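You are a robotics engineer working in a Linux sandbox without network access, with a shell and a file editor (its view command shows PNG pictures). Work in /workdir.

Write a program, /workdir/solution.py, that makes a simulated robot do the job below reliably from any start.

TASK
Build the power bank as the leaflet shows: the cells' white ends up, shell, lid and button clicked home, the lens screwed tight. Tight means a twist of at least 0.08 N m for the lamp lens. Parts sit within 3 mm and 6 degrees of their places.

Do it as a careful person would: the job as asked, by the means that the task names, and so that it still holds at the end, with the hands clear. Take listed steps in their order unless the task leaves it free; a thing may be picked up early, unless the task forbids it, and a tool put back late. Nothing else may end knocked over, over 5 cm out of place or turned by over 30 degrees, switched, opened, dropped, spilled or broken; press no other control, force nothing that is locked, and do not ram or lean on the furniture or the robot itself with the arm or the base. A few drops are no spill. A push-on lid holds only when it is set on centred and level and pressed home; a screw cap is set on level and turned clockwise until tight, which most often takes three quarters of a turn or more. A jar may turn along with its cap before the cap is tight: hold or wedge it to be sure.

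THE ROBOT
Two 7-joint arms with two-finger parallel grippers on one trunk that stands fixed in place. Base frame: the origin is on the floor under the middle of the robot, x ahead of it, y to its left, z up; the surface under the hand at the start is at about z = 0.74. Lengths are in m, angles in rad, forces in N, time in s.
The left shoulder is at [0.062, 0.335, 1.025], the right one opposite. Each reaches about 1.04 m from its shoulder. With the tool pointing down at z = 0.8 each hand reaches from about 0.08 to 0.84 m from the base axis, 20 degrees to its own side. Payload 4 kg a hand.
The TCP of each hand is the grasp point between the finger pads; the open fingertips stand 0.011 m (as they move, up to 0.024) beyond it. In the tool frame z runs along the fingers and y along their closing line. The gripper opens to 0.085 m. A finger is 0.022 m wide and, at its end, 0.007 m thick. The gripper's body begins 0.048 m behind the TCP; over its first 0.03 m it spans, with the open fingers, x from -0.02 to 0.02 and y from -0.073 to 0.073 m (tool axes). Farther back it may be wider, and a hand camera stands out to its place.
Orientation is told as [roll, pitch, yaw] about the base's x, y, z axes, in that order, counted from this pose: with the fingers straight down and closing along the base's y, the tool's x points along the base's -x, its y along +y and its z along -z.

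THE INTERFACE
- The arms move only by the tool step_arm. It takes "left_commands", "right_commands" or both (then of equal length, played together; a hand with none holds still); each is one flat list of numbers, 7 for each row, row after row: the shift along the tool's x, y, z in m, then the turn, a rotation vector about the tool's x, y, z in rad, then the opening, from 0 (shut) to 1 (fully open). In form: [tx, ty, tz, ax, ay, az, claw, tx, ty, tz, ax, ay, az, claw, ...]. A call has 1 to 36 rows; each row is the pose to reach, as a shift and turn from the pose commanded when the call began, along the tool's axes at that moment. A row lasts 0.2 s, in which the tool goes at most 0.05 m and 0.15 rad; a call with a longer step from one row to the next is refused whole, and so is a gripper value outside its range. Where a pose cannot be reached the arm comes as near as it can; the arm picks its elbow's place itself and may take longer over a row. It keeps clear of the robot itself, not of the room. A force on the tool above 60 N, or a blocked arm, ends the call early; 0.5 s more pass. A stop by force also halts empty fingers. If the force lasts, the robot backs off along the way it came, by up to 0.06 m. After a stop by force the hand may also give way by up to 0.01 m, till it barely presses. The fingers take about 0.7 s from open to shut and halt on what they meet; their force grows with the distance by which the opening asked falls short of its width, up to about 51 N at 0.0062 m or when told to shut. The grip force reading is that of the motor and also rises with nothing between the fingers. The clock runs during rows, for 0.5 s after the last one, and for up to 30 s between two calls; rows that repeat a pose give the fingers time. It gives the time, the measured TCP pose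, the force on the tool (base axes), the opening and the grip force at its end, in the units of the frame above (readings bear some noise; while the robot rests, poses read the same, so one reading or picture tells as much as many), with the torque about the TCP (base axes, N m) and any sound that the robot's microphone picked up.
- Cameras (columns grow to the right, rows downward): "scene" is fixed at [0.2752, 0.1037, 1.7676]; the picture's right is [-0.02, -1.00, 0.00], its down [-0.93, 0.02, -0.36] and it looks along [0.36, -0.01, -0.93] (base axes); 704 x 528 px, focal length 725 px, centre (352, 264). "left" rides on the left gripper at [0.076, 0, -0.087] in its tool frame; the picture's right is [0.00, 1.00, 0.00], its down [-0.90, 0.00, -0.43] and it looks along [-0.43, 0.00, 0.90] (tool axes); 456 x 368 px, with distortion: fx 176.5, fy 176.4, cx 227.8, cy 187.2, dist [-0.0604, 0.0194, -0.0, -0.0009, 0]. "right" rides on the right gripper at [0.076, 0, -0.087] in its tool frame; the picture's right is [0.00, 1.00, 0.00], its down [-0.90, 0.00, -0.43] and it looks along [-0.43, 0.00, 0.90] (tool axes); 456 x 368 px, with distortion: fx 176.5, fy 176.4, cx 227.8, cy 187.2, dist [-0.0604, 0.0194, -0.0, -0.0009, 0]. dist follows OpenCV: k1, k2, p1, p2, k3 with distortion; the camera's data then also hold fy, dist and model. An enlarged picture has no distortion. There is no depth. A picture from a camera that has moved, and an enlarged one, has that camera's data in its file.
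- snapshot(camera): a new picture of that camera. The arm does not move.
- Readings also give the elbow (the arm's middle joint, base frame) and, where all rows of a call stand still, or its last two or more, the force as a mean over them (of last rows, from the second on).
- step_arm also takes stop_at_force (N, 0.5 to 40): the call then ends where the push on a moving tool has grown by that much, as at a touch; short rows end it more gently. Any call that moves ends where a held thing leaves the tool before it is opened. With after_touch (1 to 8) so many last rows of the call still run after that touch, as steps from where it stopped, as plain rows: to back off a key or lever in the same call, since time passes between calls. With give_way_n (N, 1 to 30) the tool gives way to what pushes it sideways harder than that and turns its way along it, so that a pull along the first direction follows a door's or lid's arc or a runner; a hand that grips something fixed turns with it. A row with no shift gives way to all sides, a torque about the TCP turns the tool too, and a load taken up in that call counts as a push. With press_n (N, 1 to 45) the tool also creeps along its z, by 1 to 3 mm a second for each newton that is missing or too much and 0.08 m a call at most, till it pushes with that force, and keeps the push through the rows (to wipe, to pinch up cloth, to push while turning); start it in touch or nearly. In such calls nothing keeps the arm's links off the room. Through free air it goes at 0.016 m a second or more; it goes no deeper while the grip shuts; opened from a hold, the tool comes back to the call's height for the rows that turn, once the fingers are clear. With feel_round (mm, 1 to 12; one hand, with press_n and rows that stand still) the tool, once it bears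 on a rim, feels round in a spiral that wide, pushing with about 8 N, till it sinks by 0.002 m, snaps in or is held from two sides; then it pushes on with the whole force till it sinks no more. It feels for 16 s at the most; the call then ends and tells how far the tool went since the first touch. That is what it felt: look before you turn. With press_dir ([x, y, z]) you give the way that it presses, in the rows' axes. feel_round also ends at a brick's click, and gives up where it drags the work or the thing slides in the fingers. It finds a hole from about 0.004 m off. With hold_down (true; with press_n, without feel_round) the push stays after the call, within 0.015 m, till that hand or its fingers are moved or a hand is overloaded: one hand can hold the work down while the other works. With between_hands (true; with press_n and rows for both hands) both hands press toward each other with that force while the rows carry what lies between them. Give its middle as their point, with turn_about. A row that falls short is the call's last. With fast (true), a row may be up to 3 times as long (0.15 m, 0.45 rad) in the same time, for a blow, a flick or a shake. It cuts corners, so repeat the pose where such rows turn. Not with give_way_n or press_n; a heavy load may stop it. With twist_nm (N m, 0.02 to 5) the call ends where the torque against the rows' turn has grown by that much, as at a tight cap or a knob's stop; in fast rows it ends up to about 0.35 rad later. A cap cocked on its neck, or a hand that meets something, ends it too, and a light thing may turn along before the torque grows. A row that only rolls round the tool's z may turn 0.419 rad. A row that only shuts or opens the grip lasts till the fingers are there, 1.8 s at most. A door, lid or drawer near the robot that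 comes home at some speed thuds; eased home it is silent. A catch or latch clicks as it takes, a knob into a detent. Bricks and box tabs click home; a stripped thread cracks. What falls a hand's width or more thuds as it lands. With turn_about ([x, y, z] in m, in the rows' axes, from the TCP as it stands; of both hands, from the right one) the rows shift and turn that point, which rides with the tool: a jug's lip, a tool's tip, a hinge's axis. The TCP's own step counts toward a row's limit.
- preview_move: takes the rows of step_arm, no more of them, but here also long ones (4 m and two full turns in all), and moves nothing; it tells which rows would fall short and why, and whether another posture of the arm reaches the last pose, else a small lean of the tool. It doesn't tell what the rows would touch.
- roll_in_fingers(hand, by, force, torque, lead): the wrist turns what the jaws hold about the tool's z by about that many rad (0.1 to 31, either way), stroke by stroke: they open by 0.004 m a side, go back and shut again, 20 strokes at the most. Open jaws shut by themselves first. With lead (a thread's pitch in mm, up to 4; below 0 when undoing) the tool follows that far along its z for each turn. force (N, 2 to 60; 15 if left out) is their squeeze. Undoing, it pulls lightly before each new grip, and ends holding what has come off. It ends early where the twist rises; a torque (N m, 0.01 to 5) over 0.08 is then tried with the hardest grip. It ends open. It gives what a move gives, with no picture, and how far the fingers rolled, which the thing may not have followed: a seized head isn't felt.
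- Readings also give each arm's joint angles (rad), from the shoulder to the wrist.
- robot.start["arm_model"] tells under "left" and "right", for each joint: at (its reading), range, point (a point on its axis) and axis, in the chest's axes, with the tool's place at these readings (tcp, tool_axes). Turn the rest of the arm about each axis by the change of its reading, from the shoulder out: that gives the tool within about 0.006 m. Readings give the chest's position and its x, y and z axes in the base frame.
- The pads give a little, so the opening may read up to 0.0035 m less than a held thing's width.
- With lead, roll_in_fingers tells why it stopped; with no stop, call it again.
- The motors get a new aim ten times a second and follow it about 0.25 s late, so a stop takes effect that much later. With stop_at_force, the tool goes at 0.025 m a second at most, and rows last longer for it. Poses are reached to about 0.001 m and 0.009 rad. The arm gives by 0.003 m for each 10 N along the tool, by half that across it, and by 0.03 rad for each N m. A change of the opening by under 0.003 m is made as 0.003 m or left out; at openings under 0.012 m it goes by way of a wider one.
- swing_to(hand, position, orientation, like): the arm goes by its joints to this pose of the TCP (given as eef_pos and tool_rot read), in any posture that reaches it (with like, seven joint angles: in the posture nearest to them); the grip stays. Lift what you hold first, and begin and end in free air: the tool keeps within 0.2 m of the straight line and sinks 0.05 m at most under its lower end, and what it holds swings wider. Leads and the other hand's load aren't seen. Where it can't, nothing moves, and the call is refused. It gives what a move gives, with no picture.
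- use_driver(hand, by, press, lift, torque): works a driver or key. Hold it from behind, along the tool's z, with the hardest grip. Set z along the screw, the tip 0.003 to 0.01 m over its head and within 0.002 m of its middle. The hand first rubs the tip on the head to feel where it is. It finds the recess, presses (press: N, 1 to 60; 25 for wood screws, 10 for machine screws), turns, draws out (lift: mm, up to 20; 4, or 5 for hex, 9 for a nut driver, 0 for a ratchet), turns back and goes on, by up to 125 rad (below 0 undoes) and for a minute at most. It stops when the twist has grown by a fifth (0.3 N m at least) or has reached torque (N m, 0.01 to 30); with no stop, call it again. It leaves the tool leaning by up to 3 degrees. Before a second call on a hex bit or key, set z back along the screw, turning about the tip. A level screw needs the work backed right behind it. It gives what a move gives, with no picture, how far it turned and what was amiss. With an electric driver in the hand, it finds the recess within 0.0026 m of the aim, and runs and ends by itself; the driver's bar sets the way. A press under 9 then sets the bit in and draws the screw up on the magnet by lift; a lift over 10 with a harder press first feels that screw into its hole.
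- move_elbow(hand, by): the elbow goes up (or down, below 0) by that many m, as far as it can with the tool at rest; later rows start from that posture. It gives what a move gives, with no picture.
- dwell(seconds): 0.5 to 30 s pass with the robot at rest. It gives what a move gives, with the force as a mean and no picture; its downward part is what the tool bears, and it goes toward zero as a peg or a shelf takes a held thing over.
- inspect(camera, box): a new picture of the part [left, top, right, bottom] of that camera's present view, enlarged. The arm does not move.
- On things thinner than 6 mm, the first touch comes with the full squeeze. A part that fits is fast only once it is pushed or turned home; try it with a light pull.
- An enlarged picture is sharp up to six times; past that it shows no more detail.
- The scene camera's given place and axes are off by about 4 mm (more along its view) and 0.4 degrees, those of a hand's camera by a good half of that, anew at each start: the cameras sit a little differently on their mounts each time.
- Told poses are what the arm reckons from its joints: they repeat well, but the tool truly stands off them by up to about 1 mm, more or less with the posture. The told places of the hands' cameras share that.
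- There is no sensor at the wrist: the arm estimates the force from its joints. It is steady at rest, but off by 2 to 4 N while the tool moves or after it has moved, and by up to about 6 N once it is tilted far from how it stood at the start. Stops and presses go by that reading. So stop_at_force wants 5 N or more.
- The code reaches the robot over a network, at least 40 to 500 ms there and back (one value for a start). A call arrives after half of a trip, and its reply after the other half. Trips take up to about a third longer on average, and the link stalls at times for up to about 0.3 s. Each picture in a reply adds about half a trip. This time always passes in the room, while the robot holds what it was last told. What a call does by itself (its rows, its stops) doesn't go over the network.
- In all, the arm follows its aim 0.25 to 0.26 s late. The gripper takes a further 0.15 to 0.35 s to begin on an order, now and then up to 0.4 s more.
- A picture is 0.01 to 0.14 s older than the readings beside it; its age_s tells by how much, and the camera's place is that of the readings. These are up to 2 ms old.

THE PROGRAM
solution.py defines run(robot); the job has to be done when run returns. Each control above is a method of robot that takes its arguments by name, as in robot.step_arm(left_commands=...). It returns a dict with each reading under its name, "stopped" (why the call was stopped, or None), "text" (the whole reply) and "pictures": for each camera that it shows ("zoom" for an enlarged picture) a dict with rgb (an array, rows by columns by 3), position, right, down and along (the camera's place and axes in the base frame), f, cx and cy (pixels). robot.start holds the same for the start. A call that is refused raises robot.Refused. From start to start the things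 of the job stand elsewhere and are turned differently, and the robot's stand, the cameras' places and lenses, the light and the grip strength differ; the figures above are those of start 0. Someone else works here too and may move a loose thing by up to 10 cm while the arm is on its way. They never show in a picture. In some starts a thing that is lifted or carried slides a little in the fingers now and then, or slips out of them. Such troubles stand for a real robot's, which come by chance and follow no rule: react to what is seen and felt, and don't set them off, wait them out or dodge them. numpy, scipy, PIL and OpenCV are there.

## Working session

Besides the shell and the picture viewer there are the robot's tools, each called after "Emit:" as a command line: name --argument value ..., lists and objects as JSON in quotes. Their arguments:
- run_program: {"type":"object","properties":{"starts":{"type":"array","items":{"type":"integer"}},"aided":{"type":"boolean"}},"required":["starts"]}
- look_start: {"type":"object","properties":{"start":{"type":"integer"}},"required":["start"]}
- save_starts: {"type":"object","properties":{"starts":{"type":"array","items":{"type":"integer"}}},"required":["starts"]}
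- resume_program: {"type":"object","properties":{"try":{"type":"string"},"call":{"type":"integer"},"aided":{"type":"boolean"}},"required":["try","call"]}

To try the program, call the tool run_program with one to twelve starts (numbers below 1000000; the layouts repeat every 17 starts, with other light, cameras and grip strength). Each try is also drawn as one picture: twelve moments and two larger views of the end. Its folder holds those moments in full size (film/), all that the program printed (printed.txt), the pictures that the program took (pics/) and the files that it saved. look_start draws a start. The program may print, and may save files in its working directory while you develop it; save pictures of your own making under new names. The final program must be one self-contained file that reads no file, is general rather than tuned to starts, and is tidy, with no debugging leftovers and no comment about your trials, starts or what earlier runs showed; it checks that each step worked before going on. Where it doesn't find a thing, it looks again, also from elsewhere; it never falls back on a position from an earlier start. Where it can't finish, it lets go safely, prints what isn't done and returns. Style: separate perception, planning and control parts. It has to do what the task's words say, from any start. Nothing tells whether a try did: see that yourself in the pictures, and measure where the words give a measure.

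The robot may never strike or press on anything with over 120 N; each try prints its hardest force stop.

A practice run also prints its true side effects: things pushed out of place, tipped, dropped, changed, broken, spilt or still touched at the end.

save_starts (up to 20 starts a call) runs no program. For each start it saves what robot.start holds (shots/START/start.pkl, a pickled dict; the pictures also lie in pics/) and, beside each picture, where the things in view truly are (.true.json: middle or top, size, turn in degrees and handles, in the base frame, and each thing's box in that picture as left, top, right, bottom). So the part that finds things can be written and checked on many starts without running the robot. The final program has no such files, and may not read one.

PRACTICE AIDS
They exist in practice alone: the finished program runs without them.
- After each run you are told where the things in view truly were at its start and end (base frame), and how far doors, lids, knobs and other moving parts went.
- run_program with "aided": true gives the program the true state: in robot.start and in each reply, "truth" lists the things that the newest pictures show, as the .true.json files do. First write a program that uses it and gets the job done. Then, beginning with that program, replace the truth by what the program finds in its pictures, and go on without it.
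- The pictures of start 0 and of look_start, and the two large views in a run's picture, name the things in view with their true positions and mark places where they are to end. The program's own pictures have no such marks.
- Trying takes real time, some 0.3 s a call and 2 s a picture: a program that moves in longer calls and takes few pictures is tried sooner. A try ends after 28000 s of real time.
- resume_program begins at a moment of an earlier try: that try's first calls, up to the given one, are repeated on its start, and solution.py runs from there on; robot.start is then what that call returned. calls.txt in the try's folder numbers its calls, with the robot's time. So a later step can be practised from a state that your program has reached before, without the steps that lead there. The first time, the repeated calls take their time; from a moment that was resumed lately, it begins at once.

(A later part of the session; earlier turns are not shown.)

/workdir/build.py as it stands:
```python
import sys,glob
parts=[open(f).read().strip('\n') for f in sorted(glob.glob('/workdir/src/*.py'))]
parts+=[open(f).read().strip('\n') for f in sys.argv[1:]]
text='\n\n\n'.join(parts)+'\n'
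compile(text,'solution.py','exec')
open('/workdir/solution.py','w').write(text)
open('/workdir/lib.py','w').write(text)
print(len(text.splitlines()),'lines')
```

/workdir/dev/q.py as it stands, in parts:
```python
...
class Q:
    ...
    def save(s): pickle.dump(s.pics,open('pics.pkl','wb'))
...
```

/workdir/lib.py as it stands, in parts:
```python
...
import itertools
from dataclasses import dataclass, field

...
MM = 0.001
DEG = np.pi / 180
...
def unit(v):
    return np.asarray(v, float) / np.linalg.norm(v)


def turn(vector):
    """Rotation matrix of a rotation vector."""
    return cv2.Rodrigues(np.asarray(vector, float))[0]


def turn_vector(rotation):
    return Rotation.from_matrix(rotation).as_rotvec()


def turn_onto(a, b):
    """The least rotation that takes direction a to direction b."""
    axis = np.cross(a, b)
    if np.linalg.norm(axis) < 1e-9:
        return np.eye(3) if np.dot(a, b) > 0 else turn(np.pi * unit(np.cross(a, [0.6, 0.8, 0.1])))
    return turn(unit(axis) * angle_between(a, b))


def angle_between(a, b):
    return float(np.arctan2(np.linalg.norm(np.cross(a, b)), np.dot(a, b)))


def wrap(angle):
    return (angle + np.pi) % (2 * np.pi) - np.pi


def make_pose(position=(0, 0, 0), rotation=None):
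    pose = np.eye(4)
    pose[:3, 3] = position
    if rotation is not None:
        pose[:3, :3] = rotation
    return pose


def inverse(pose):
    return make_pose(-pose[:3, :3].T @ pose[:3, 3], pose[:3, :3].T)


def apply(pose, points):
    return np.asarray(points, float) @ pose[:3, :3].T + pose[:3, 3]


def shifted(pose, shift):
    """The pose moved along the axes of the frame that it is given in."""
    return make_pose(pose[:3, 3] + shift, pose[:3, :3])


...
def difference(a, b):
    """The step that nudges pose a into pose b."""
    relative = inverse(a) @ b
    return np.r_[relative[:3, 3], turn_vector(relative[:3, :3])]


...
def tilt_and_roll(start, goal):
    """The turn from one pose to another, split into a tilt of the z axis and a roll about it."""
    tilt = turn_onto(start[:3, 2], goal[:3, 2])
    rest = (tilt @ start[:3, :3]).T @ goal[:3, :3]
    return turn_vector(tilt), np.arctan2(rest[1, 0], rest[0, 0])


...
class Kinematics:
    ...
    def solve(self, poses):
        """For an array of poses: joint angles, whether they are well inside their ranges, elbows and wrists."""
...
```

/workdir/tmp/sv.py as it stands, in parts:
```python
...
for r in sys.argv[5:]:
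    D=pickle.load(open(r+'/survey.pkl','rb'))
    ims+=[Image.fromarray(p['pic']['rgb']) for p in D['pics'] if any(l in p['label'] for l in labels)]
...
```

View /workdir/tmp/a.png

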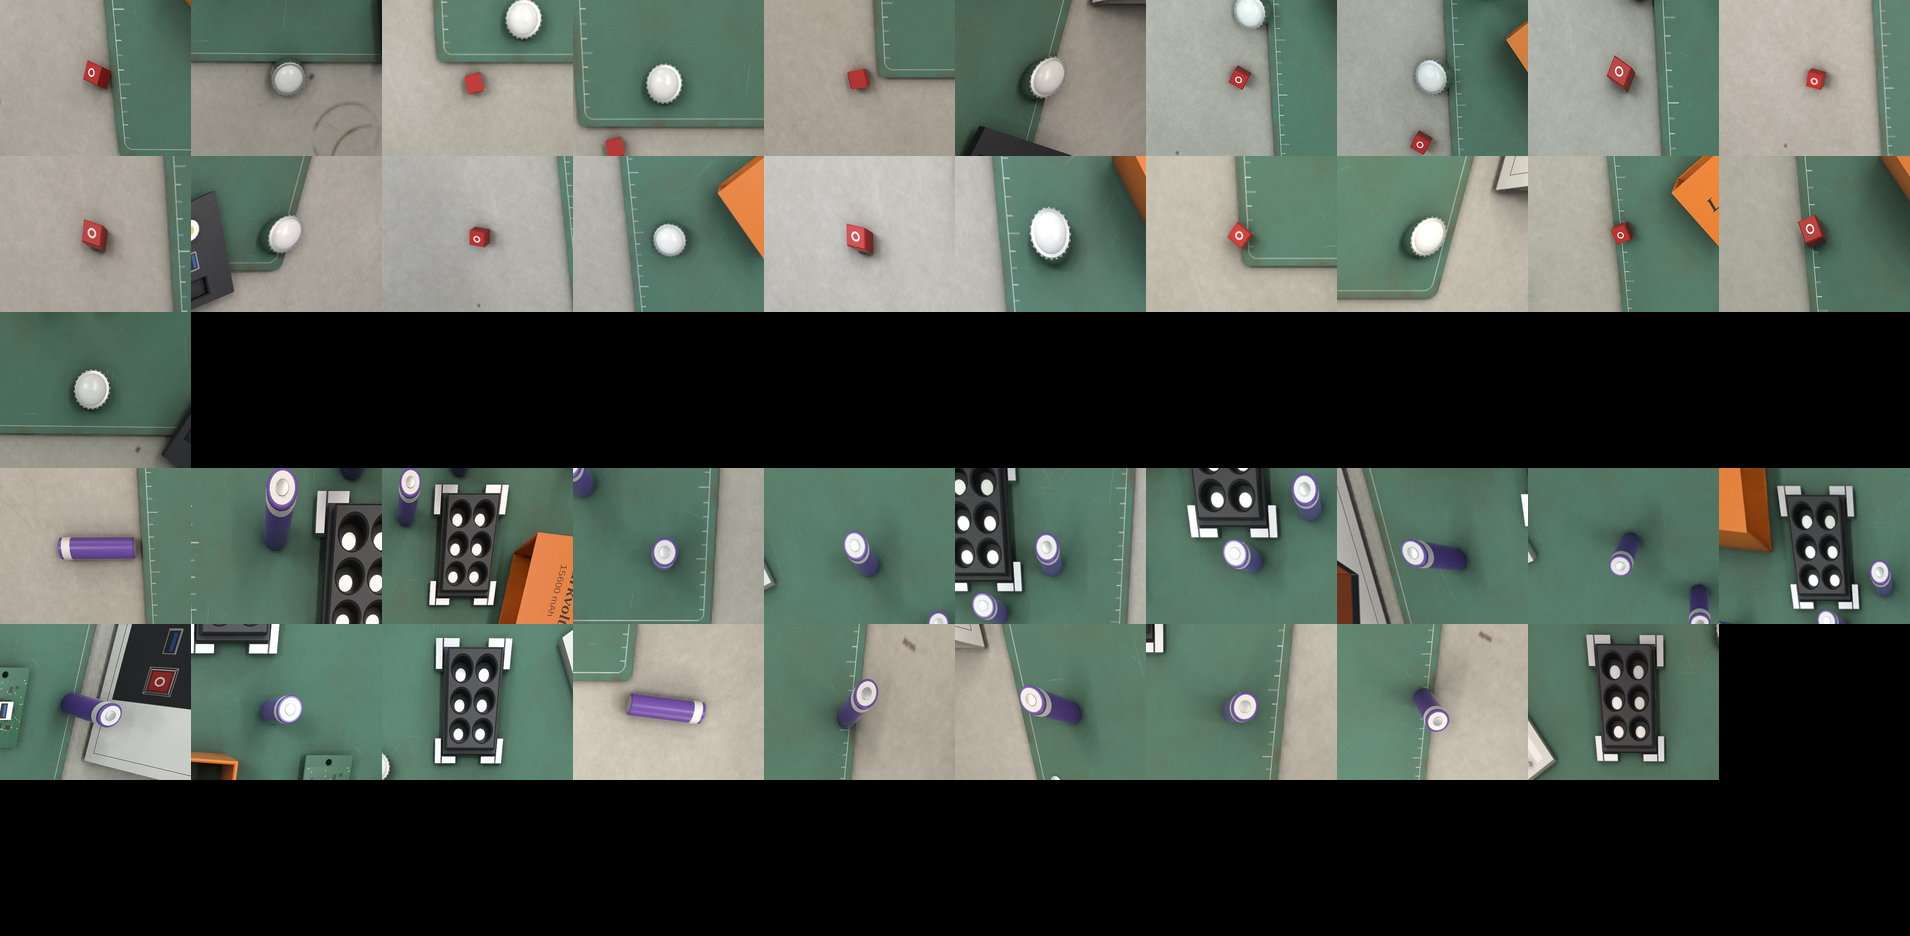

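```bash
cd /workdir && cp src/c_vision.py dev/old_vision.py && cp src/b_models.py dev/old_models.py && cat > src/b_models.py <<'E'
# ======================================================================================== shapes of things
# Sizes are given in mm. A part's own frame has its origin at the middle of its foot, and x along its length.

# Colour channels, as weights on R, G and B, in which a surface stands out from what is round it.
CHANNELS = {
    "bright": (0.3, 0.4, 0.3), "dark": (-0.3, -0.4, -0.3), "purple": (0.3, -1.0, 0.7), "warm": (0.7, -0.5, -0.2),
    "blue": (-0.4, -0.3, 0.7), "yellow": (0.35, 0.35, -0.7), "green": (-0.6, 1.0, -0.4), "any": None,
}


@dataclass
class Patch:
    """A convex shape whose outline shows as an edge while the cosine between normal and line of sight is in range."""
    points: np.ndarray
    channel: str
    normal: np.ndarray = None
    facing: tuple = (0.25, 1.0)
    exact: bool = True


@dataclass
class Mark:
    """Print that tells a part's look-alike ends apart: points on it, points off it, and the surface's normals."""
    on: np.ndarray
    off: np.ndarray
    normals: np.ndarray
    channel: str
    contrast: float


@dataclass
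class Kind:
    """How a kind of part looks, the room it takes, and which of its sides may be on top."""
    name: str
    boxes: np.ndarray
    patches: list
    symmetry: int = 2
    tops: tuple = (Z,)
    twins: tuple = ()
    mark: Mark = None

    def __post_init__(self):
        self.low, self.high = self.boxes[:, 0].min(0), self.boxes[:, 1].max(0)
        self.middle = (self.low + self.high) / 2
        self.radius = np.linalg.norm(self.high - self.middle)
        self.round = self.symmetry > 4
        self.skin = np.concatenate([surface_points(low, high, self.round) for low, high in self.boxes])

    def turned(self, vector):
        """The part's pose after a turn about its middle, in its own frame."""
        return make_pose(self.middle - turn(vector) @ self.middle, turn(vector))

    def resting(self, top, yaw, floor_point):
        """The pose with that side on top and its middle above a point on the floor."""
        rotation = turn(yaw * Z) @ turn_onto(top, Z)
        height = ((self.middle - self.skin) @ top).max()
        return make_pose(floor_point + height * Z - rotation @ self.middle, rotation)


@dataclass(eq=False)
class Part:
    kind: Kind
    pose: np.ndarray
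    told_apart: bool = False

    @property
    def middle(self):
        return apply(self.pose, self.kind.middle)

    @property
    def skin(self):
        return apply(self.pose, self.kind.skin)

    @property
    def body(self):
        return self.pose, self.kind.boxes


def rectangle(length, width, z, x=0.0, y=0.0):
    return np.array([[x + i * length / 2, y + j * width / 2, z] for i in (-1, 1) for j in (-1, 1)]) * MM


def circle(diameter, z, x=0.0, y=0.0, count=36):
    angles = np.arange(count) * 2 * np.pi / count
    return np.c_[x + diameter / 2 * np.cos(angles), y + diameter / 2 * np.sin(angles), np.full(count, z)] * MM


def block(length, width, bottom, top):
    return np.r_[rectangle(length, width, bottom), rectangle(length, width, top)]


def cylinder(diameter, bottom, top):
    return np.r_[circle(diameter, bottom), circle(diameter, top)]


def box(length, width, bottom, top, x=0.0, y=0.0):
    return np.array([[[x - length / 2, y - width / 2, bottom], [x + length / 2, y + width / 2, top]]]) * MM


def grid(*axes):
    return np.array(list(itertools.product(*axes)), float)


def surface_points(low, high, is_round):
    axes = [np.linspace(a, b, int((b - a) / (5 * MM)) + 2) for a, b in zip(low, high)]
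    if is_round:
        return np.concatenate([circle((high - low)[0] / MM, z / MM, count=24) for z in axes[2]] + [[high * Z]])
    points = grid(*axes)
    return points[(np.isclose(points, low) | np.isclose(points, high)).any(1)]


POCKETS = [(0, 11.5), (0, -11.5), (24, 11.5), (-24, 11.5), (24, -11.5), (-24, -11.5)]
LETTERING = grid(np.linspace(-24, 24, 97), (-28, 28), np.linspace(42, 47, 8)) * MM

MAT = Kind("mat", box(658, 298, -6, 0), [Patch(rectangle(658, 298, 0), "green", Z)])
STAND = Kind("board's stand", box(70, 42, -8, 0), [])
HOLDER = Kind(
    "holder", np.r_[box(100, 72, 0, 12), box(78, 50, 12, 20)],
    [Patch(block(84, 56, 6, 12), "dark", exact=False), Patch(rectangle(75.8, 47.8, 20), "bright", Z),
     *(Patch(circle(21.66, 20, *pocket), "dark", Z) for pocket in POCKETS),
     *(Patch(circle(10.1, 5, *pocket), "bright", Z, (0.92, 1)) for pocket in POCKETS)])
CELL = Kind(
    "cell", box(18.4, 18.4, 0, 65),
    [Patch(cylinder(18.5, 0.8, 63.2), "purple"), Patch(circle(15, 64.2), "bright", Z, (0.4, 1))],
    symmetry=24, tops=(Z, X), twins=(np.pi * X,),
    mark=Mark(circle(18.4, 58), circle(18.4, 45), circle(2 / MM, 0), "bright", 0.3))
COVER = Kind(
    "cover", np.r_[box(77, 49, 0, 11), box(4, 4, 11, 18, -29), box(4, 4, 11, 18, 29)],
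    [Patch(block(77, 49, 0, 10.9), "bright"), Patch(rectangle(77, 49, 10.9), "bright", Z),
     *(Patch(rectangle(64, 8, 11, 0, y), "any", Z) for y in (-11.5, 11.5))])
BOARD = Kind(
    "board", np.r_[box(70, 42, 0, 1.6), box(16, 16, 1.6, 10.6)],
    [Patch(block(70, 42, 0, 1.6), "any"), Patch(rectangle(15.7, 15.7, 10.6), "bright", Z),
     Patch(rectangle(12.9, 6, 10.6), "dark", Z), *(Patch(circle(5.3, 1.6, x), "any", Z) for x in (-29, 29))],
    symmetry=1, twins=(np.pi * Z,),
    mark=Mark(rectangle(6, 0.4, 10.6, 0, 1.2), rectangle(6, 0.4, 10.6, 0, -1.4), Z, "blue", 0.2))
SHELL = Kind(
    "shell", np.r_[box(84, 2.5, 0, 74, 0, -26.75), box(84, 2.5, 0, 74, 0, 26.75), box(2.5, 56, 0, 74, -40.75), box(2.5, 56, 0, 74, 40.75)],
    [Patch(block(84, 56, 0, 74), "warm"), Patch(rectangle(84, 56, 74), "bright", Z, (0.6, 1)),
     Patch(rectangle(79, 51, 73), "dark", Z, (0.6, 1)),
     *(Patch(grid((-42, 42), [28 * side], (0, 74)) * MM, "warm", side * Y, (0.6, 1)) for side in (-1, 1))],
    tops=(Z, Y, X), twins=(np.pi * Y,),
    mark=Mark(LETTERING, LETTERING * [1, 1, -1] + 74 * MM * Z, np.sign(LETTERING * Y), "dark", 0.04))
LID = Kind(
    "lid", np.r_[box(78, 50, 0, 4.5), box(84, 56, 4.5, 14.7), box(18, 18, 14.7, 20.8, -23)],
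    [Patch(block(84, 56, 4.3, 14.7), "dark"), Patch(rectangle(84, 56, 14.7), "any", Z),
     Patch(circle(16, 20.8, -23), "bright", Z), Patch(circle(7.9, 20.8, -23), "yellow", Z),
     Patch(rectangle(15.1, 8.2, 14.7, 3), "bright", Z), Patch(rectangle(11, 2.2, 14.7, 3, 0.9), "blue", Z),
     Patch(rectangle(17, 17, 14.7, 27), "dark", Z)],
    symmetry=1)
LENS = Kind(
    "lens", np.r_[box(27.6, 27.6, 0, 14.3), box(16, 16, 14.3, 19)],
    [Patch(cylinder(27.2, 0, 14), "any"), Patch(circle(27.15, 14), "any", Z), Patch(circle(22.9, 14.3), "any", Z)],
    symmetry=24)
BUTTON = Kind(
    "button", box(14, 14, 0, 15),
    [Patch(np.r_[block(14, 14, 1, 14), block(12, 12, 0, 15)], "warm"),
     Patch(circle(6.1, 15), "bright", Z, (0.5, 1)), Patch(circle(3.9, 15), "dark", Z, (0.5, 1))],
    symmetry=4, tops=(Z, X), twins=(np.pi * X, *(side * np.pi / 2 * axis for axis in (X, Y) for side in (-1, 1))),
    mark=Mark(circle(5, 15), circle(9, 15), Z, "bright", 0.3))

TABLE = 0.74
MAT_TOP = TABLE + 6 * MM
MAT_COLOUR = np.array([82.0, 124.0, 102.0])

FULL_OPENING = 0.085
CAMERA_MOUNT = make_pose([0.076, 0, -0.087], turn(-25.5 * DEG * Y) @ turn(90 * DEG * Z))


def fingertip(opening):
    """How far the fingertips stand beyond the TCP: they swing forward as the gripper shuts."""
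    return np.sqrt(0.0571 ** 2 - (opening / 2 - 0.005) ** 2) - 0.032


def finger_boxes(opening):
    """Pads, their backings and their links, in the tool's frame."""
    gap, tip = opening / 2 / MM, fingertip(opening) / MM
    shapes = [(16, 6.8, tip - 3, tip), (22, 6.8, tip - 38, tip - 2.6), (15, 13.5, tip - 38, tip - 6), (36, 31, -60, tip - 37)]
    return np.concatenate([box(width, thickness, back, front, 0, side * (gap + thickness / 2))
                           for width, thickness, back, front in shapes for side in (-1, 1)])


PALM_BOXES = np.r_[box(40, 146, -105, -46), box(76, 76, -150, -62), box(26, 32, -126, -87, -42),
                   box(34, 32, -121, -87, 77), box(122, 102, -168, -143, 15), box(96, 96, -300, -168)]


def pad_faces(opening):
    """The pads' grey side faces, which the hand's own camera sees."""
    gap, tip = opening / 2 / MM, fingertip(opening) / MM
    return [Patch(grid([11], side * (gap + np.array([1.64, 6.73])), (tip - 37.4, tip - 3.4)) * MM, "any", X) for side in (-1, 1)]
E
cat > src/c_vision.py <<'E'
# ======================================================================================== perception: fitting shapes

class View:
    """An enlarged (so undistorted) picture, with the poses of its camera and of the gripper in front of it."""

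    def __init__(self, picture, camera, tool, opening, gains):
        self.rgb = np.minimum(np.float32(picture["rgb"]) * np.float32(gains), 255)
        self.focal = picture["f"]
        self.centre = np.array([picture["cx"], picture["cy"]]) - 0.5
        self.size = np.array(self.rgb.shape[1::-1])
        self.camera, self.tool, self.eye = camera, tool, camera[:3, 3]
        self.fingers = tool, np.r_[finger_boxes(opening), PALM_BOXES[:1]] + np.array([[-MM], [MM]])
        self._channels = {}

    def project(self, points):
        local = (points - self.eye) @ self.camera[:3, :3]
        return self.focal * local[..., :2] / np.maximum(local[..., 2:], 1e-3) + self.centre

    def rays(self, pixels):
        """Directions through pixels, of unit length along the camera's axis."""
        flat = (np.asarray(pixels, float) - self.centre) / self.focal
        return np.concatenate([flat, np.ones_like(flat[..., :1])], -1) @ self.camera[:3, :3].T

    def on_plane(self, pixels, height):
        rays = self.rays(pixels)
        return self.eye + rays * (height - self.eye[2]) / np.minimum(rays[..., 2:], -1e-3)

    def scale(self, point):
        """Pixels per metre at a point."""
        return self.focal / max((point - self.eye) @ self.camera[:3, 2], 1e-3)

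    def shows(self, points, bodies):
        """Which points are in the picture and not behind any of the bodies, each a pose with boxes."""
        pixels = self.project(points)
        shown = ((pixels >= 3) & (pixels <= self.size - 4)).all(-1)
        for pose, boxes in bodies:
            eye, rays = (self.eye - pose[:3, 3]) @ pose[:3, :3], (points - self.eye) @ pose[:3, :3] + 1e-12
            crossings = (boxes[:, :, None] - eye) / rays
            enter, leave = crossings.min(1).max(-1), crossings.max(1).min(-1)
            shown &= ~((enter < leave) & (enter < 0.995) & (leave > 0)).any(0)
        return shown

    def channel(self, name):
        if name not in self._channels:
            plain = self.rgb if CHANNELS[name] is None else self.rgb @ np.float32(CHANNELS[name])
            self._channels[name] = cv2.GaussianBlur(plain, (0, 0), 0.9)
        return self._channels[name]

    def sample(self, name, pixels):
        where = np.float32(pixels).reshape(len(pixels), -1, 2)
        values = cv2.remap(self.channel(name), where, None, cv2.INTER_LINEAR, borderMode=cv2.BORDER_REPLICATE)
        return values.reshape(*pixels.shape[:-1], -1)


@dataclass
class Outline:
    """Points on the outlines of some patches, with their outward directions and the lengths they stand for."""
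    patches: list
    patch: np.ndarray
    points: np.ndarray
    outward: np.ndarray
    length: np.ndarray

    def only(self, mask):
        return Outline(self.patches, self.patch[mask], self.points[mask], self.outward[mask], self.length[mask])

    def by_channel(self):
        names = np.array([patch.channel for patch in self.patches])[self.patch]
        return [(name, names == name) for name in np.unique(names)]

    def weights(self):
        """Each point's share of a score, in which small patches count for more than their length."""
        totals = np.bincount(self.patch, self.length)
        return self.length / np.sqrt(np.maximum(totals, 30))[self.patch]


def outline(view, patches, pose, spacing=5.0):
    pieces = [(np.zeros(0, int), np.zeros((0, 3)), np.zeros((0, 2)), np.zeros(0))]
    for index, patch in enumerate(patches):
        corners = apply(pose, patch.points)
        if patch.normal is not None:
            if not patch.facing[0] <= pose[:3, :3] @ patch.normal @ unit(view.eye - corners.mean(0)) <= patch.facing[1]:
                continue
        pixels = view.project(corners)
        first = cv2.convexHull(np.float32(pixels), returnPoints=False).ravel()
        second = np.r_[first[1:], first[:1]]
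        along = pixels[second] - pixels[first]
        lengths = np.maximum(np.linalg.norm(along, axis=1), 1e-9)
        counts = np.clip((lengths / spacing).astype(int), 1, 100)
        side = np.repeat(np.arange(len(first)), counts)
        share = ((np.arange(len(side)) - (np.cumsum(counts) - counts)[side] + 0.5) / counts[side])[:, None]
        pieces.append((np.full(len(side), index), corners[first[side]] * (1 - share) + corners[second[side]] * share,
                       (along[:, ::-1] * [1, -1] / lengths[:, None])[side], (lengths / counts)[side]))
    return Outline(patches, *(np.concatenate(column) for column in zip(*pieces)))


def visible_outline(view, group, bodies):
    """The outlines of a group of parts, less what they hide of each other and what the bodies hide."""
    patches, pieces = [], []
    for part in group:
        piece = outline(view, part.kind.patches, part.pose)
        piece = piece.only(view.shows(piece.points, bodies + [other.body for other in group if other is not part]))
        pieces.append((piece.patch + len(patches), piece.points, piece.outward, piece.length))
        patches = patches + part.kind.patches
    return Outline(patches, *(np.concatenate(column) for column in zip(*pieces)))


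def find_edges(view, model, reach):
    """Searches across an outline for the step down of each patch's channel: its distance outward, and its steepness."""
    steps = np.arange(-reach - 2, reach + 3)
    across, along = model.outward[:, None, None], model.outward[:, None, None, ::-1] * [1, -1]
    where = view.project(model.points)[:, None, None] + steps[:, None, None] * across + np.array([[-2.0], [0], [2]]) * along
    slope = np.zeros((len(where), len(steps) - 2))
    for name, mask in model.by_channel():
        profile = view.sample(name, where[mask]).mean(2)
        drop = (profile[:, :-2] - profile[:, 2:]) / 2
        slope[mask] = np.sqrt((drop ** 2).mean(-1)) if name == "any" else drop[..., 0]
    inner = slope[:, 1:-1]
    peaks = np.where((inner >= slope[:, :-2]) & (inner >= slope[:, 2:]), np.maximum(inner, 0), 0)
    best = np.argmax(np.sqrt(peaks) * np.exp(-0.5 * (steps[2:-2] / reach) ** 2), axis=1)
    rows = np.arange(len(where))
    before, peak, after = slope[rows, best], slope[rows, best + 1], slope[rows, best + 2]
    fraction = np.clip(0.5 * (after - before) / np.maximum(2 * peak - before - after, 1e-6), -0.5, 0.5)
    return steps[2:-2][best] + fraction, np.clip((peaks[rows, best] - 0.6) / 1.5, 0, 1)


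@dataclass
class Fit:
    """Parts moved to suit a picture, the share of their outline that lies on edges, and how much outline was judged."""
    parts: list
    support: float = 0.0
    extent: float = 0.0

    @property
    def pose(self):
        return self.parts[0].pose

    @property
    def evidence(self):
        return (self.support - 0.4) * self.extent


def refine(view, group, slack, bodies, axes=np.eye(3), reaches=(9, 7, 5, 4, 3, 3)):
    """Moves a rigid group of parts onto the picture's edges. Slack is the shift and turn to be expected along the axes."""
    pivot, moved = group[0].middle, np.zeros(6)
    bodies = [body for body in bodies if body is view.fingers or np.linalg.norm((body[0][:3, 3] - pivot)[:2]) < 0.2]
    for count, reach in enumerate((*reaches, 3)):
        model = visible_outline(view, group, bodies)
        if count >= len(reaches) - 3:
            model = model.only(np.array([patch.exact for patch in model.patches])[model.patch])
        if model.length.sum() < 40:
            return Fit(group)
        offsets, strength = find_edges(view, model, reach)
        if count == len(reaches):
            break
        local = (model.points - view.eye) @ view.camera[:3, :3]
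        slopes = np.c_[model.outward, -(model.outward * local[:, :2]).sum(1) / local[:, 2]] * view.focal / local[:, 2:]
        slopes = slopes @ view.camera[:3, :3].T
        jacobian = np.c_[slopes @ axes, np.cross(model.points - pivot, slopes) @ axes] * slack
        step = np.zeros(6)
        for width in (reach / 2, reach / 4, reach / 6):
            weights = strength * model.length / 5 / (1 + ((offsets - jacobian @ step) / width) ** 2) ** 2
            step = np.linalg.solve(jacobian.T * weights @ jacobian + np.eye(6), jacobian.T * weights @ offsets - moved)
        moved += step
        shift, rotation = axes @ (step * slack)[:3], turn(axes @ (step * slack)[3:])
        motion = make_pose(pivot + shift - rotation @ pivot, rotation)
        group, pivot = [replace(part, pose=motion @ part.pose) for part in group], pivot + shift
    weights = model.weights()
    return Fit(group, weights @ (strength * np.exp(-(offsets / 1.6) ** 4)) / weights.sum(), weights.sum())


class EdgeMaps:
    """A shrunk picture's edge strength for each channel and each of 16 directions, padded for searching."""

    def __init__(self, view, shrink, margin):
        self.view, self.shrink, self.margin, self._maps = view, shrink, margin, {}

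    def windows(self, name):
        if name not in self._maps:
            small = cv2.resize(self.view.channel(name), None, fx=1 / self.shrink, fy=1 / self.shrink, interpolation=cv2.INTER_AREA)
            down, right = np.gradient(cv2.GaussianBlur(small, (0, 0), 0.8).reshape(*small.shape[:2], -1), axis=(0, 1))
            angles = np.arange(16)[:, None, None, None] * np.pi / 8
            drops = -(np.cos(angles) * right + np.sin(angles) * down)
            drops = np.sqrt((drops ** 2).mean(-1)) if name == "any" else drops[..., 0]
            strength = (drops - 0.7 * np.abs(np.roll(drops, 4, 0))) / (np.hypot(drops, np.roll(drops, 4, 0)) + 3)
            padded = np.pad(np.float32(strength.clip(-0.3, 1)), [(0, 0), *[(2 * self.margin, 2 * self.margin)] * 2])
            self._maps[name] = np.lib.stride_tricks.sliding_window_view(padded, [2 * self.margin + 1] * 2, axis=(1, 2))
        return self._maps[name]

    def best_shift(self, model):
        """The score of an outline at its best place within the margin, and the shift to there in pixels."""
        scores, weights = np.zeros([2 * self.margin + 1] * 2), np.float32(model.weights())
        direction = np.round(np.arctan2(model.outward[:, 1], model.outward[:, 0]) * 8 / np.pi).astype(int) % 16
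        pixels = np.round((self.view.project(model.points) + 0.5) / self.shrink - 0.5).astype(int) + self.margin
        for name, mask in model.by_channel():
            windows = self.windows(name)
            mask = mask & ((pixels >= 0) & (pixels < windows.shape[2:0:-1])).all(1)
            scores += np.tensordot(weights[mask], windows[direction[mask], pixels[mask, 1], pixels[mask, 0]], 1)
        row, column = np.unravel_index(scores.argmax(), scores.shape)
        return scores.max() / max(weights.sum(), 1e-6), (np.array([column, row]) - self.margin) * self.shrink


def search(view, guesses, radius, normal=Z, tries=3):
    """Slides guessed parts by up to a radius in a plane; returns the few that then lie best on the picture's edges."""
    middle, kind = guesses[0].middle, guesses[0].kind
    shrink = max(1.0, min(kind.radius / 22, 2 * MM) * view.scale(middle), radius * view.scale(middle) / 40)
    maps = EdgeMaps(view, shrink, int(radius * view.scale(middle) / shrink) + 1)
    ranked = []
    for guess in guesses:
        score, shift = maps.best_shift(outline(view, kind.patches, guess.pose, 3 * shrink))
        ray = view.rays(view.project(guess.middle) + shift)
        place = view.eye + ray * ((guess.middle - view.eye) @ normal) / (ray @ normal)
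        ranked.append((score, replace(guess, pose=shifted(guess.pose, place - guess.middle))))
    best = []
    for _, guess in sorted(ranked, key=lambda entry: -entry[0]):
        if len(best) < tries and not any(alike(guess, other, 4 * MM, 20 * DEG) for other in best):
            best.append(guess)
    return best


def misfit(part, pose):
    """How far a part is from a pose, in metres and radians, allowing for its symmetry."""
    relative = inverse(pose) @ part.pose
    angle = angle_between(relative[:3, 2], Z)
    if not part.kind.round:
        roll = tilt_and_roll(np.eye(4), relative)[1]
        angle = np.hypot(angle, wrap(roll * part.kind.symmetry) / part.kind.symmetry)
    return np.linalg.norm(apply(relative, part.kind.middle) - part.kind.middle), angle


def alike(part, other, distance, angle):
    return all(np.less(misfit(part, other.pose), (distance, angle)))


def mark_contrast(view, kind, pose, bodies):
    """How clearly a part's mark shows where this pose has it, in units of what is needed; 0 where it is out of sight."""
    mark = kind.mark
    on, off = apply(pose, mark.on), apply(pose, mark.off)
    sight = (view.eye - on) / np.linalg.norm(view.eye - on, axis=1, keepdims=True)
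    seen = (((mark.normals @ pose[:3, :3].T) * sight).sum(1) > 0.22) & view.shows(on, bodies) & view.shows(off, bodies)
    if seen.mean() < 0.12:
        return 0.0
    on, off = view.project(on[seen]), view.project(off[seen])
    step = view.sample(mark.channel, on).mean() - view.sample(mark.channel, off).mean()
    return float(step / (view.sample("bright", off).mean() + 10) / mark.contrast)


def tell_apart(view, part, bodies):
    """Turns a part to the one of its look-alike poses in which its mark shows."""
    if part.kind.mark is None:
        part.told_apart = True
        return
    poses = [part.pose, *(part.pose @ part.kind.turned(twin) for twin in part.kind.twins)]
    contrasts = [mark_contrast(view, part.kind, pose, bodies) for pose in poses]
    if max(contrasts) > 1:
        part.pose, part.told_apart = poses[int(np.argmax(contrasts))], True


def calibrate(view, opening):
    """The camera's true pose on the tool, from where it sees its own fingers; None if it does not."""
    pads = Part(Kind("pads", finger_boxes(opening)[2:4], pad_faces(opening)), view.tool)
    guesses = search(view, [pads], 6 * MM, view.camera[:3, 2])
    fit = refine(view, guesses, np.r_[[3 * MM] * 3, [0.5 * DEG] * 3], [], reaches=(9, 9, 7, 5, 4, 3, 3))
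    return inverse(fit.pose) @ view.camera if fit.support > 0.6 else None
E
sed -i 's/from dataclasses import dataclass, field/from dataclasses import dataclass, replace/' src/a_geometry.py
cat > dev/off.py <<'E'
# offline helpers
import sys,pickle,glob,time; sys.path.insert(0,'/workdir')
from lib import *
import lib
from PIL import Image
np.set_printoptions(suppress=True,precision=2,linewidth=170,legacy='1.25')
RUNS=sorted(glob.glob('/workdir/runs/01[12]_*'),key=lambda r:int(r.split('start')[1]))
def load(r): return pickle.load(open(r+'/survey.pkl','rb'))
def mk(p,mount=CAMERA_MOUNT,gains=(1,1,1)): return View(p['pic'],p['pose']@mount,p['pose'],p['w'],gains)
def draw(view,parts,scale=1,bodies=None):
    im=cv2.resize(view.rgb.astype(np.uint8),None,fx=scale,fy=scale,interpolation=cv2.INTER_CUBIC)
    if parts:
        m=visible_outline(view,parts,[view.fingers] if bodies is None else bodies)
        for p in view.project(m.points): cv2.circle(im,tuple(np.round(((p+.5)*scale-.5)*16).astype(int)),14,(255,0,255),-1,cv2.LINE_AA,4)
    return im
def label(im,text):
    im=np.ascontiguousarray(im); cv2.putText(im,text,(3,14),0,.5,(0,0,0),3); cv2.putText(im,text,(3,14),0,.5,(255,255,0),1); return im
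def sheet(ims,nc,out='/workdir/tmp/a.png',sc=1):
    ims=[cv2.resize(i,None,fx=sc,fy=sc,interpolation=cv2.INTER_AREA) for i in ims]
    w=max(i.shape[1] for i in ims); h=max(i.shape[0] for i in ims)
    W=Image.new('RGB',(w*nc,h*((len(ims)+nc-1)//nc)))
    for k,i in enumerate(ims): W.paste(Image.fromarray(i),((k%nc)*w,(k//nc)*h))
    W.save(out)
U6=np.r_[[MM]*3,[DEG]*3]
E
cat > dev/t_cal.py <<'E'
from off import *
for r in RUNS:
    D=load(r); out={}
    for h in('left','right'):
        for p in D['pics']:
            if p['label']=='fingers' and p['hand']==h:
                m=calibrate(mk(p),p['w']); out.setdefault(h,[]).append(m)
        print(r[-2:],h,*[difference(CAMERA_MOUNT,m)/U6 if m is not None else None for m in out[h]][:1],'second-first',difference(*out[h])/U6 if all(m is not None for m in out[h]) else None)
    H=np.array([t for t in D['things'] if 'holder' in t['name']][0]['centre']); H[2]=.746
    T0=make_pose(H,turn(-90*DEG*Z))
    rows=[]
    for p in D['pics']:
        if p['label']=='cal' and out['left'][0] is not None:
            f=refine(mk(p,out['left'][0]),[Part(HOLDER,T0)],U6*[5,5,5,3,3,3],[]); rows.append(np.r_[(f.pose[:3,3]-H)/MM,turn_vector(f.pose[:3,:3]@T0[:3,:3].T)/DEG,f.support])
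    print('     holder',*[x for x in rows[1:]])
E
python3 build.py && cd dev && python3 t_cal.py
```

```text
680 lines
17 left [ 3.3  -0.06 -0.57  0.01  0.02  0.24] second-first [-0.01 -0.12  0.22 -0.04  0.02  0.  ]
17 right [ 1.19  1.04  0.52 -0.16 -0.09  0.15] second-first [ 0.06 -0.27  0.09 -0.08 -0.02  0.02]
     holder [-1.04  1.01 -0.66 -0.13  0.03  0.04  1.  ] [-0.98  1.28 -0.51  0.03 -0.08  0.05  1.  ] [-1.    1.29 -0.22  0.23  0.02  0.09  1.  ]
19 left [ 3.13  2.6   0.12 -0.06  0.14  0.09] second-first [-2.04 -2.43 -3.58  0.05  0.08  0.02]
19 right [-1.39  1.37 -0.66  0.13 -0.12  0.19] second-first [-0.09 -0.12  0.01 -0.01  0.05 -0.01]
     holder [-1.43  1.55  7.15 -0.71  3.06  0.1   0.32] [-1.64 -0.47  1.43  2.16 -0.21  0.25  0.25]
20 left [-0.39  1.59 -1.22  0.07  0.    0.12] second-first [ 0.06  0.12  0.36  0.09 -0.02  0.01]
20 right [ 0.11  1.66  3.62  0.06 -0.03 -0.2 ] second-first [ 0.47 -2.01 -4.48 -0.36  0.2  -0.09]
     holder [ 0.68  0.16  0.26 -0.2  -0.02 -0.01  1.  ] [ 0.48  0.4  -0.13 -0.01 -0.19 -0.    1.  ] [ 0.67  0.25  0.09  0.1  -0.05 -0.02  1.  ]
21 left [-0.51 -1.27  0.1   0.14  0.13 -0.03] second-first [-0.61 -2.07 -4.7  -0.29 -0.12  0.05]
21 right [ 0.18 -1.59  1.88  0.16  0.06  0.07] second-first None
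     holder [ 0.21 -0.65  0.37 -0.19 -0.03  0.04  1.  ] [ 0.23 -0.55  0.23  0.   -0.09  0.05  1.  ]
22 left [-2.68 -3.36 -1.38  0.19  0.01  0.64] second-first [ 2.35 -0.2   1.14 -0.79 -0.35  0.1 ]
22 right [-0.78 -0.57 -1.52  0.11 -0.01  0.02] second-first [-0.07 -0.25  0.11 -0.07  0.03 -0.02]
     holder [-0.83 -0.68  7.41 -0.09  8.78 -0.7   0.27] [ 0.9   0.63  2.62 -1.96  3.21 -1.23  0.19] [ 0.13  1.31  5.28  0.18 -3.03 -0.75  0.27]
23 left [-1.69  2.93  2.1   0.27 -0.01 -0.02] second-first [-0.58 -3.46 -4.44 -1.2  -0.15  0.12]
23 right [-0.68 -2.86  0.38  0.07 -0.11 -0.19] second-first [-0.06  1.63 -3.34  0.01  0.02 -0.04]
     holder [-0.56 -0.12  0.52  0.04  0.02  0.09  1.  ] [-0.36  0.05  0.04  0.13 -0.02  0.06  1.  ] [-0.53  0.34  0.51  0.17  0.02  0.06  1.  ]
25 left None second-first None
25 right [ 0.46 -1.63  3.31 -0.05 -0.07  0.03] second-first [ 0.19  1.61 -3.32 -0.02 -0.06  0.08]
     holder
26 left [ 0.28  1.45  0.1   0.21 -0.06  0.01] second-first [ 0.69 -2.14 -5.09 -0.35  0.11 -0.  ]
26 right None second-first None
     holder [-0.03  0.94  0.04 -0.12  0.03  0.14  1.  ] [-0.15  0.97  0.02  0.04 -0.11  0.15  1.  ] [-0.07  0.86 -0.08  0.23  0.01  0.14  1.  ]
27 left None second-first None
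27 right [-2.6  -3.69 -1.33 -0.03 -0.17 -0.11] second-first None
     holder
28 left None second-first None
28 right [1.75 0.23 2.29 0.08 0.09 0.06] second-first [-0.01  1.79 -3.55  0.06  0.02  0.  ]
     holder
29 left None second-first None
29 right [ 0.58  1.12  0.86 -0.    0.03  0.05] second-first [ 0.01 -0.25  0.12 -0.07  0.01  0.01]
     holder
31 left [ 1.37 -1.4   0.74  0.12 -0.01 -0.03] second-first [ 0.67 -2.16 -4.7  -0.32  0.12 -0.05]
31 right [ 1.59 -0.93  1.89  0.11  0.13  0.06] second-first [-0.07  1.69 -3.59  0.02  0.05  0.  ]
     holder [-0.86 -0.21  0.7  -0.33 -0.05  0.02  1.  ] [-0.77 -0.22  0.37 -0.18 -0.12  0.04  1.  ] [-0.87 -0.04  0.56  0.03 -0.03  0.03  1.  ]
32 left None second-first None
32 right [ 0.7   2.9   0.48  0.09  0.12 -0.11] second-first [-0.08 -0.16 -0.   -0.02  0.05  0.02]
     holder
```

```bash
cd /workdir && python3 - <<'E'
s=open('src/c_vision.py').read()
a=s.index('    pads = Part(Kind("pads"'); 
s=s[:a]+'''    pads = Kind("pads", finger_boxes(opening)[2:4], pad_faces(opening))
    along = view.camera[:3, 2]
    guesses = [Part(pads, shifted(view.tool, depth * along)) for depth in np.linspace(-8, 8, 17) * MM]
    fit = refine(view, search(view, guesses, 6 * MM, along, tries=1), np.r_[[3 * MM] * 3, [0.5 * DEG] * 3], [])
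    return inverse(fit.pose) @ view.camera if fit.support > 0.55 else None
'''
s=s.replace("min(kind.radius / 22, 2 * MM) * view.scale(middle)","min(kind.radius / 22, kind.detail) * view.scale(middle)")
open('src/c_vision.py','w').write(s)
s=open('src/b_models.py').read()
s=s.replace('''(tip - 37.4, tip - 3.4)) * MM, "any", X)''','''(tip - 37.4, tip - 3.4)) * MM, "bright", X)''')
s=s.replace("    mark: Mark = None\n","    mark: Mark = None\n    detail: float = 1.5 * MM\n")
open('src/b_models.py','w').write(s)
s=open('src/c_vision.py').read()
s=s.replace('pad_faces(opening))\n','pad_faces(opening), detail=0.6 * MM)\n')
open('src/c_vision.py','w').write(s)
E
python3 build.py && cd dev && python3 t_cal.py
```

```text
682 lines
17 left [ 3.32 -0.13 -0.55 -0.03  0.01  0.25] second-first [ 0.02 -0.2   0.25 -0.08  0.    0.02]
17 right [ 1.11  1.08  0.53 -0.12 -0.06  0.12] second-first [ 0.08 -0.21  0.09 -0.05 -0.02  0.02]
     holder [-1.06  1.11 -0.71 -0.09  0.04  0.02  1.  ] [-1.08  1.25 -0.55  0.03 -0.03  0.03  1.  ] [-0.97  1.19 -0.26  0.19  0.02  0.08  1.  ]
19 left [ 1.24  0.87 -5.35 -0.12  0.15  0.18] second-first [-0.15  0.04  0.19  0.08  0.07 -0.03]
19 right [-1.5   1.25 -0.64  0.06 -0.07  0.16] second-first [-0.02 -0.15  0.03 -0.02  0.02 -0.01]
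     holder [-0.08  0.2   0.49  0.   -0.09 -0.04  1.  ] [-0.38 -0.2   0.59  0.05  0.02 -0.06  1.  ]
20 left [-0.41  1.43 -1.2  -0.02  0.01  0.13] second-first [ 0.05 -2.07  4.36 -0.08 -0.02 -0.01]
20 right [ 0.07  1.53  3.64 -0.02 -0.02 -0.23] second-first [-0.06 -0.21  0.3  -0.08  0.03 -0.03]
     holder [ 0.66  0.37  0.17 -0.11 -0.01 -0.01  1.  ] [ 0.27  0.38 -0.22 -0.02 -0.09 -0.    1.  ] [ 0.69  0.04 -0.    0.   -0.06 -0.02  1.  ]
21 left [-0.44 -1.37  0.12  0.07  0.1  -0.01] second-first [-0.05 -0.24  0.23 -0.1   0.03 -0.01]
21 right [ 0.19  0.19 -1.81  0.17  0.06  0.09] second-first [-0.14 -0.6   1.03 -0.05  0.06 -0.06]
     holder [ 0.19 -0.5   0.31 -0.12 -0.04  0.    1.  ] [ 0.08 -0.57  0.17  0.01 -0.02  0.01  1.  ]
22 left [-0.62 -0.88  4.68  0.09  0.05 -0.16] second-first [-0.08 -0.63  1.04 -0.1   0.04 -0.02]
22 right [-0.82 -0.71 -1.49  0.03  0.01 -0.  ] second-first [ 0.04 -0.9   1.34 -0.1  -0.    0.05]
     holder [ 0.64  0.94  0.92  0.   -0.09  0.02  1.  ] [ 0.35  0.51  0.59  0.09 -0.    0.01  1.  ] [ 0.36  0.61  0.72  0.06  0.04 -0.    1.  ]
23 left [-1.68  2.73  2.13  0.15 -0.01 -0.01] second-first [-0.04 -0.22  0.39 -0.09  0.02 -0.04]
23 right [-0.8  -1.15 -3.19  0.08 -0.08 -0.27] second-first [ 0.14 -2.07  4.11 -0.09 -0.04  0.09]
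     holder [-0.58  0.15  0.4   0.17  0.02  0.08  1.  ] [-0.63  0.04 -0.08  0.12  0.11  0.05  1.  ] [-0.52  0.07  0.39  0.05  0.02  0.05  1.  ]
25 left [-1.97 -1.14 -3.05  0.   -0.11 -0.13] second-first [ 0.08 -0.19  0.4  -0.09 -0.03  0.02]
25 right [ 0.5   0.16 -0.25  0.01 -0.08  0.05] second-first [ 0.09 -0.16  0.27 -0.07 -0.03  0.01]
     holder [ 0.29 -0.41  0.51 -0.13 -0.    0.05  1.  ] [ 0.3  -0.95  0.42 -0.1  -0.01  0.05  1.  ] [ 0.5  -1.06  0.36 -0.04 -0.08  0.04  1.  ]
26 left [ 0.28  1.19  0.13  0.05 -0.05  0.02] second-first [ 0.11 -0.27 -0.14 -0.06 -0.04  0.03]
26 right [ 0.42 -2.03 -2.35  0.11  0.01 -0.03] second-first [ 0.07 -1.44  2.14 -0.06 -0.01  0.04]
     holder [-0.06  1.28 -0.09  0.04  0.04  0.13  1.  ] [-0.49  0.94 -0.11  0.03  0.05  0.14  1.  ] [-0.04  0.52 -0.22  0.07 -0.    0.13  1.  ]
27 left [-3.16 -2.26 -6.69 -0.03  0.08 -0.12] second-first [-0.15 -0.16  0.19 -0.04  0.07 -0.03]
27 right [ 0.1  -1.21  5.23  0.08 -0.16 -0.07] second-first [ 0.07 -2.03  3.76 -0.09 -0.02  0.01]
     holder [ 0.08  0.9  -0.37  0.04 -0.02 -0.1   1.  ] [ 0.16  0.84 -0.13  0.21 -0.03 -0.12  1.  ] [ 0.66  0.79  0.12  0.18 -0.03 -0.09  1.  ]
28 left [ 0.83 -1.83 -2.8   0.09  0.16  0.12] second-first [-0.13 -0.92  2.   -0.07  0.06 -0.05]
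28 right [ 1.74  2.05 -1.49  0.1   0.09  0.03] second-first [-0.03 -0.81  1.41 -0.09  0.02 -0.  ]
     holder [-0.01 -0.16  0.23 -0.06 -0.14 -0.    1.  ] [ 0.22 -0.18  0.33  0.07 -0.08 -0.03  1.  ] [ 0.45 -0.02  0.48  0.1  -0.04 -0.02  1.  ]
29 left [-0.19 -0.22 -2.9  -0.09 -0.02 -0.14] second-first [-0.03 -0.24  0.26 -0.09  0.02 -0.01]
29 right [ 0.6   1.02  0.88 -0.06  0.02  0.05] second-first [-0.04 -0.24  0.13 -0.06  0.02 -0.01]
     holder [-0.9  -0.16  0.31 -0.09  0.08 -0.1   1.  ] [-1.12 -0.36  0.3   0.03  0.09 -0.1   1.  ] [-0.83 -0.56  0.3   0.1   0.1  -0.1   1.  ]
31 left [ 1.44 -1.48  0.78  0.06 -0.03  0.01] second-first [-0.07 -0.21  0.28 -0.08  0.03 -0.06]
31 right [ 1.58  0.87 -1.82  0.13  0.13  0.05] second-first [-0.04 -0.67  1.07 -0.08  0.03  0.03]
     holder [-0.91 -0.08  0.63 -0.27 -0.06 -0.02  1.  ] [-0.89 -0.27  0.31 -0.17 -0.07 -0.    1.  ] [-0.82 -0.16  0.49 -0.02 -0.03 -0.01  1.  ]
32 left [-0.37  0.04 -1.3   0.06 -0.2   0.17] second-first [ 0.15 -0.22  0.17 -0.08 -0.06  0.02]
32 right [ 0.66  2.8   0.49  0.03  0.13 -0.14] second-first [-0.04 -0.27  0.02 -0.08  0.04  0.05]
     holder [ 0.55 -0.66  1.13 -0.1  -0.08  0.05  1.  ] [ 0.09 -0.98  1.07 -0.15 -0.06  0.01  1.  ] [ 0.35 -1.01  0.72 -0.08 -0.15  0.06  1.  ]
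```

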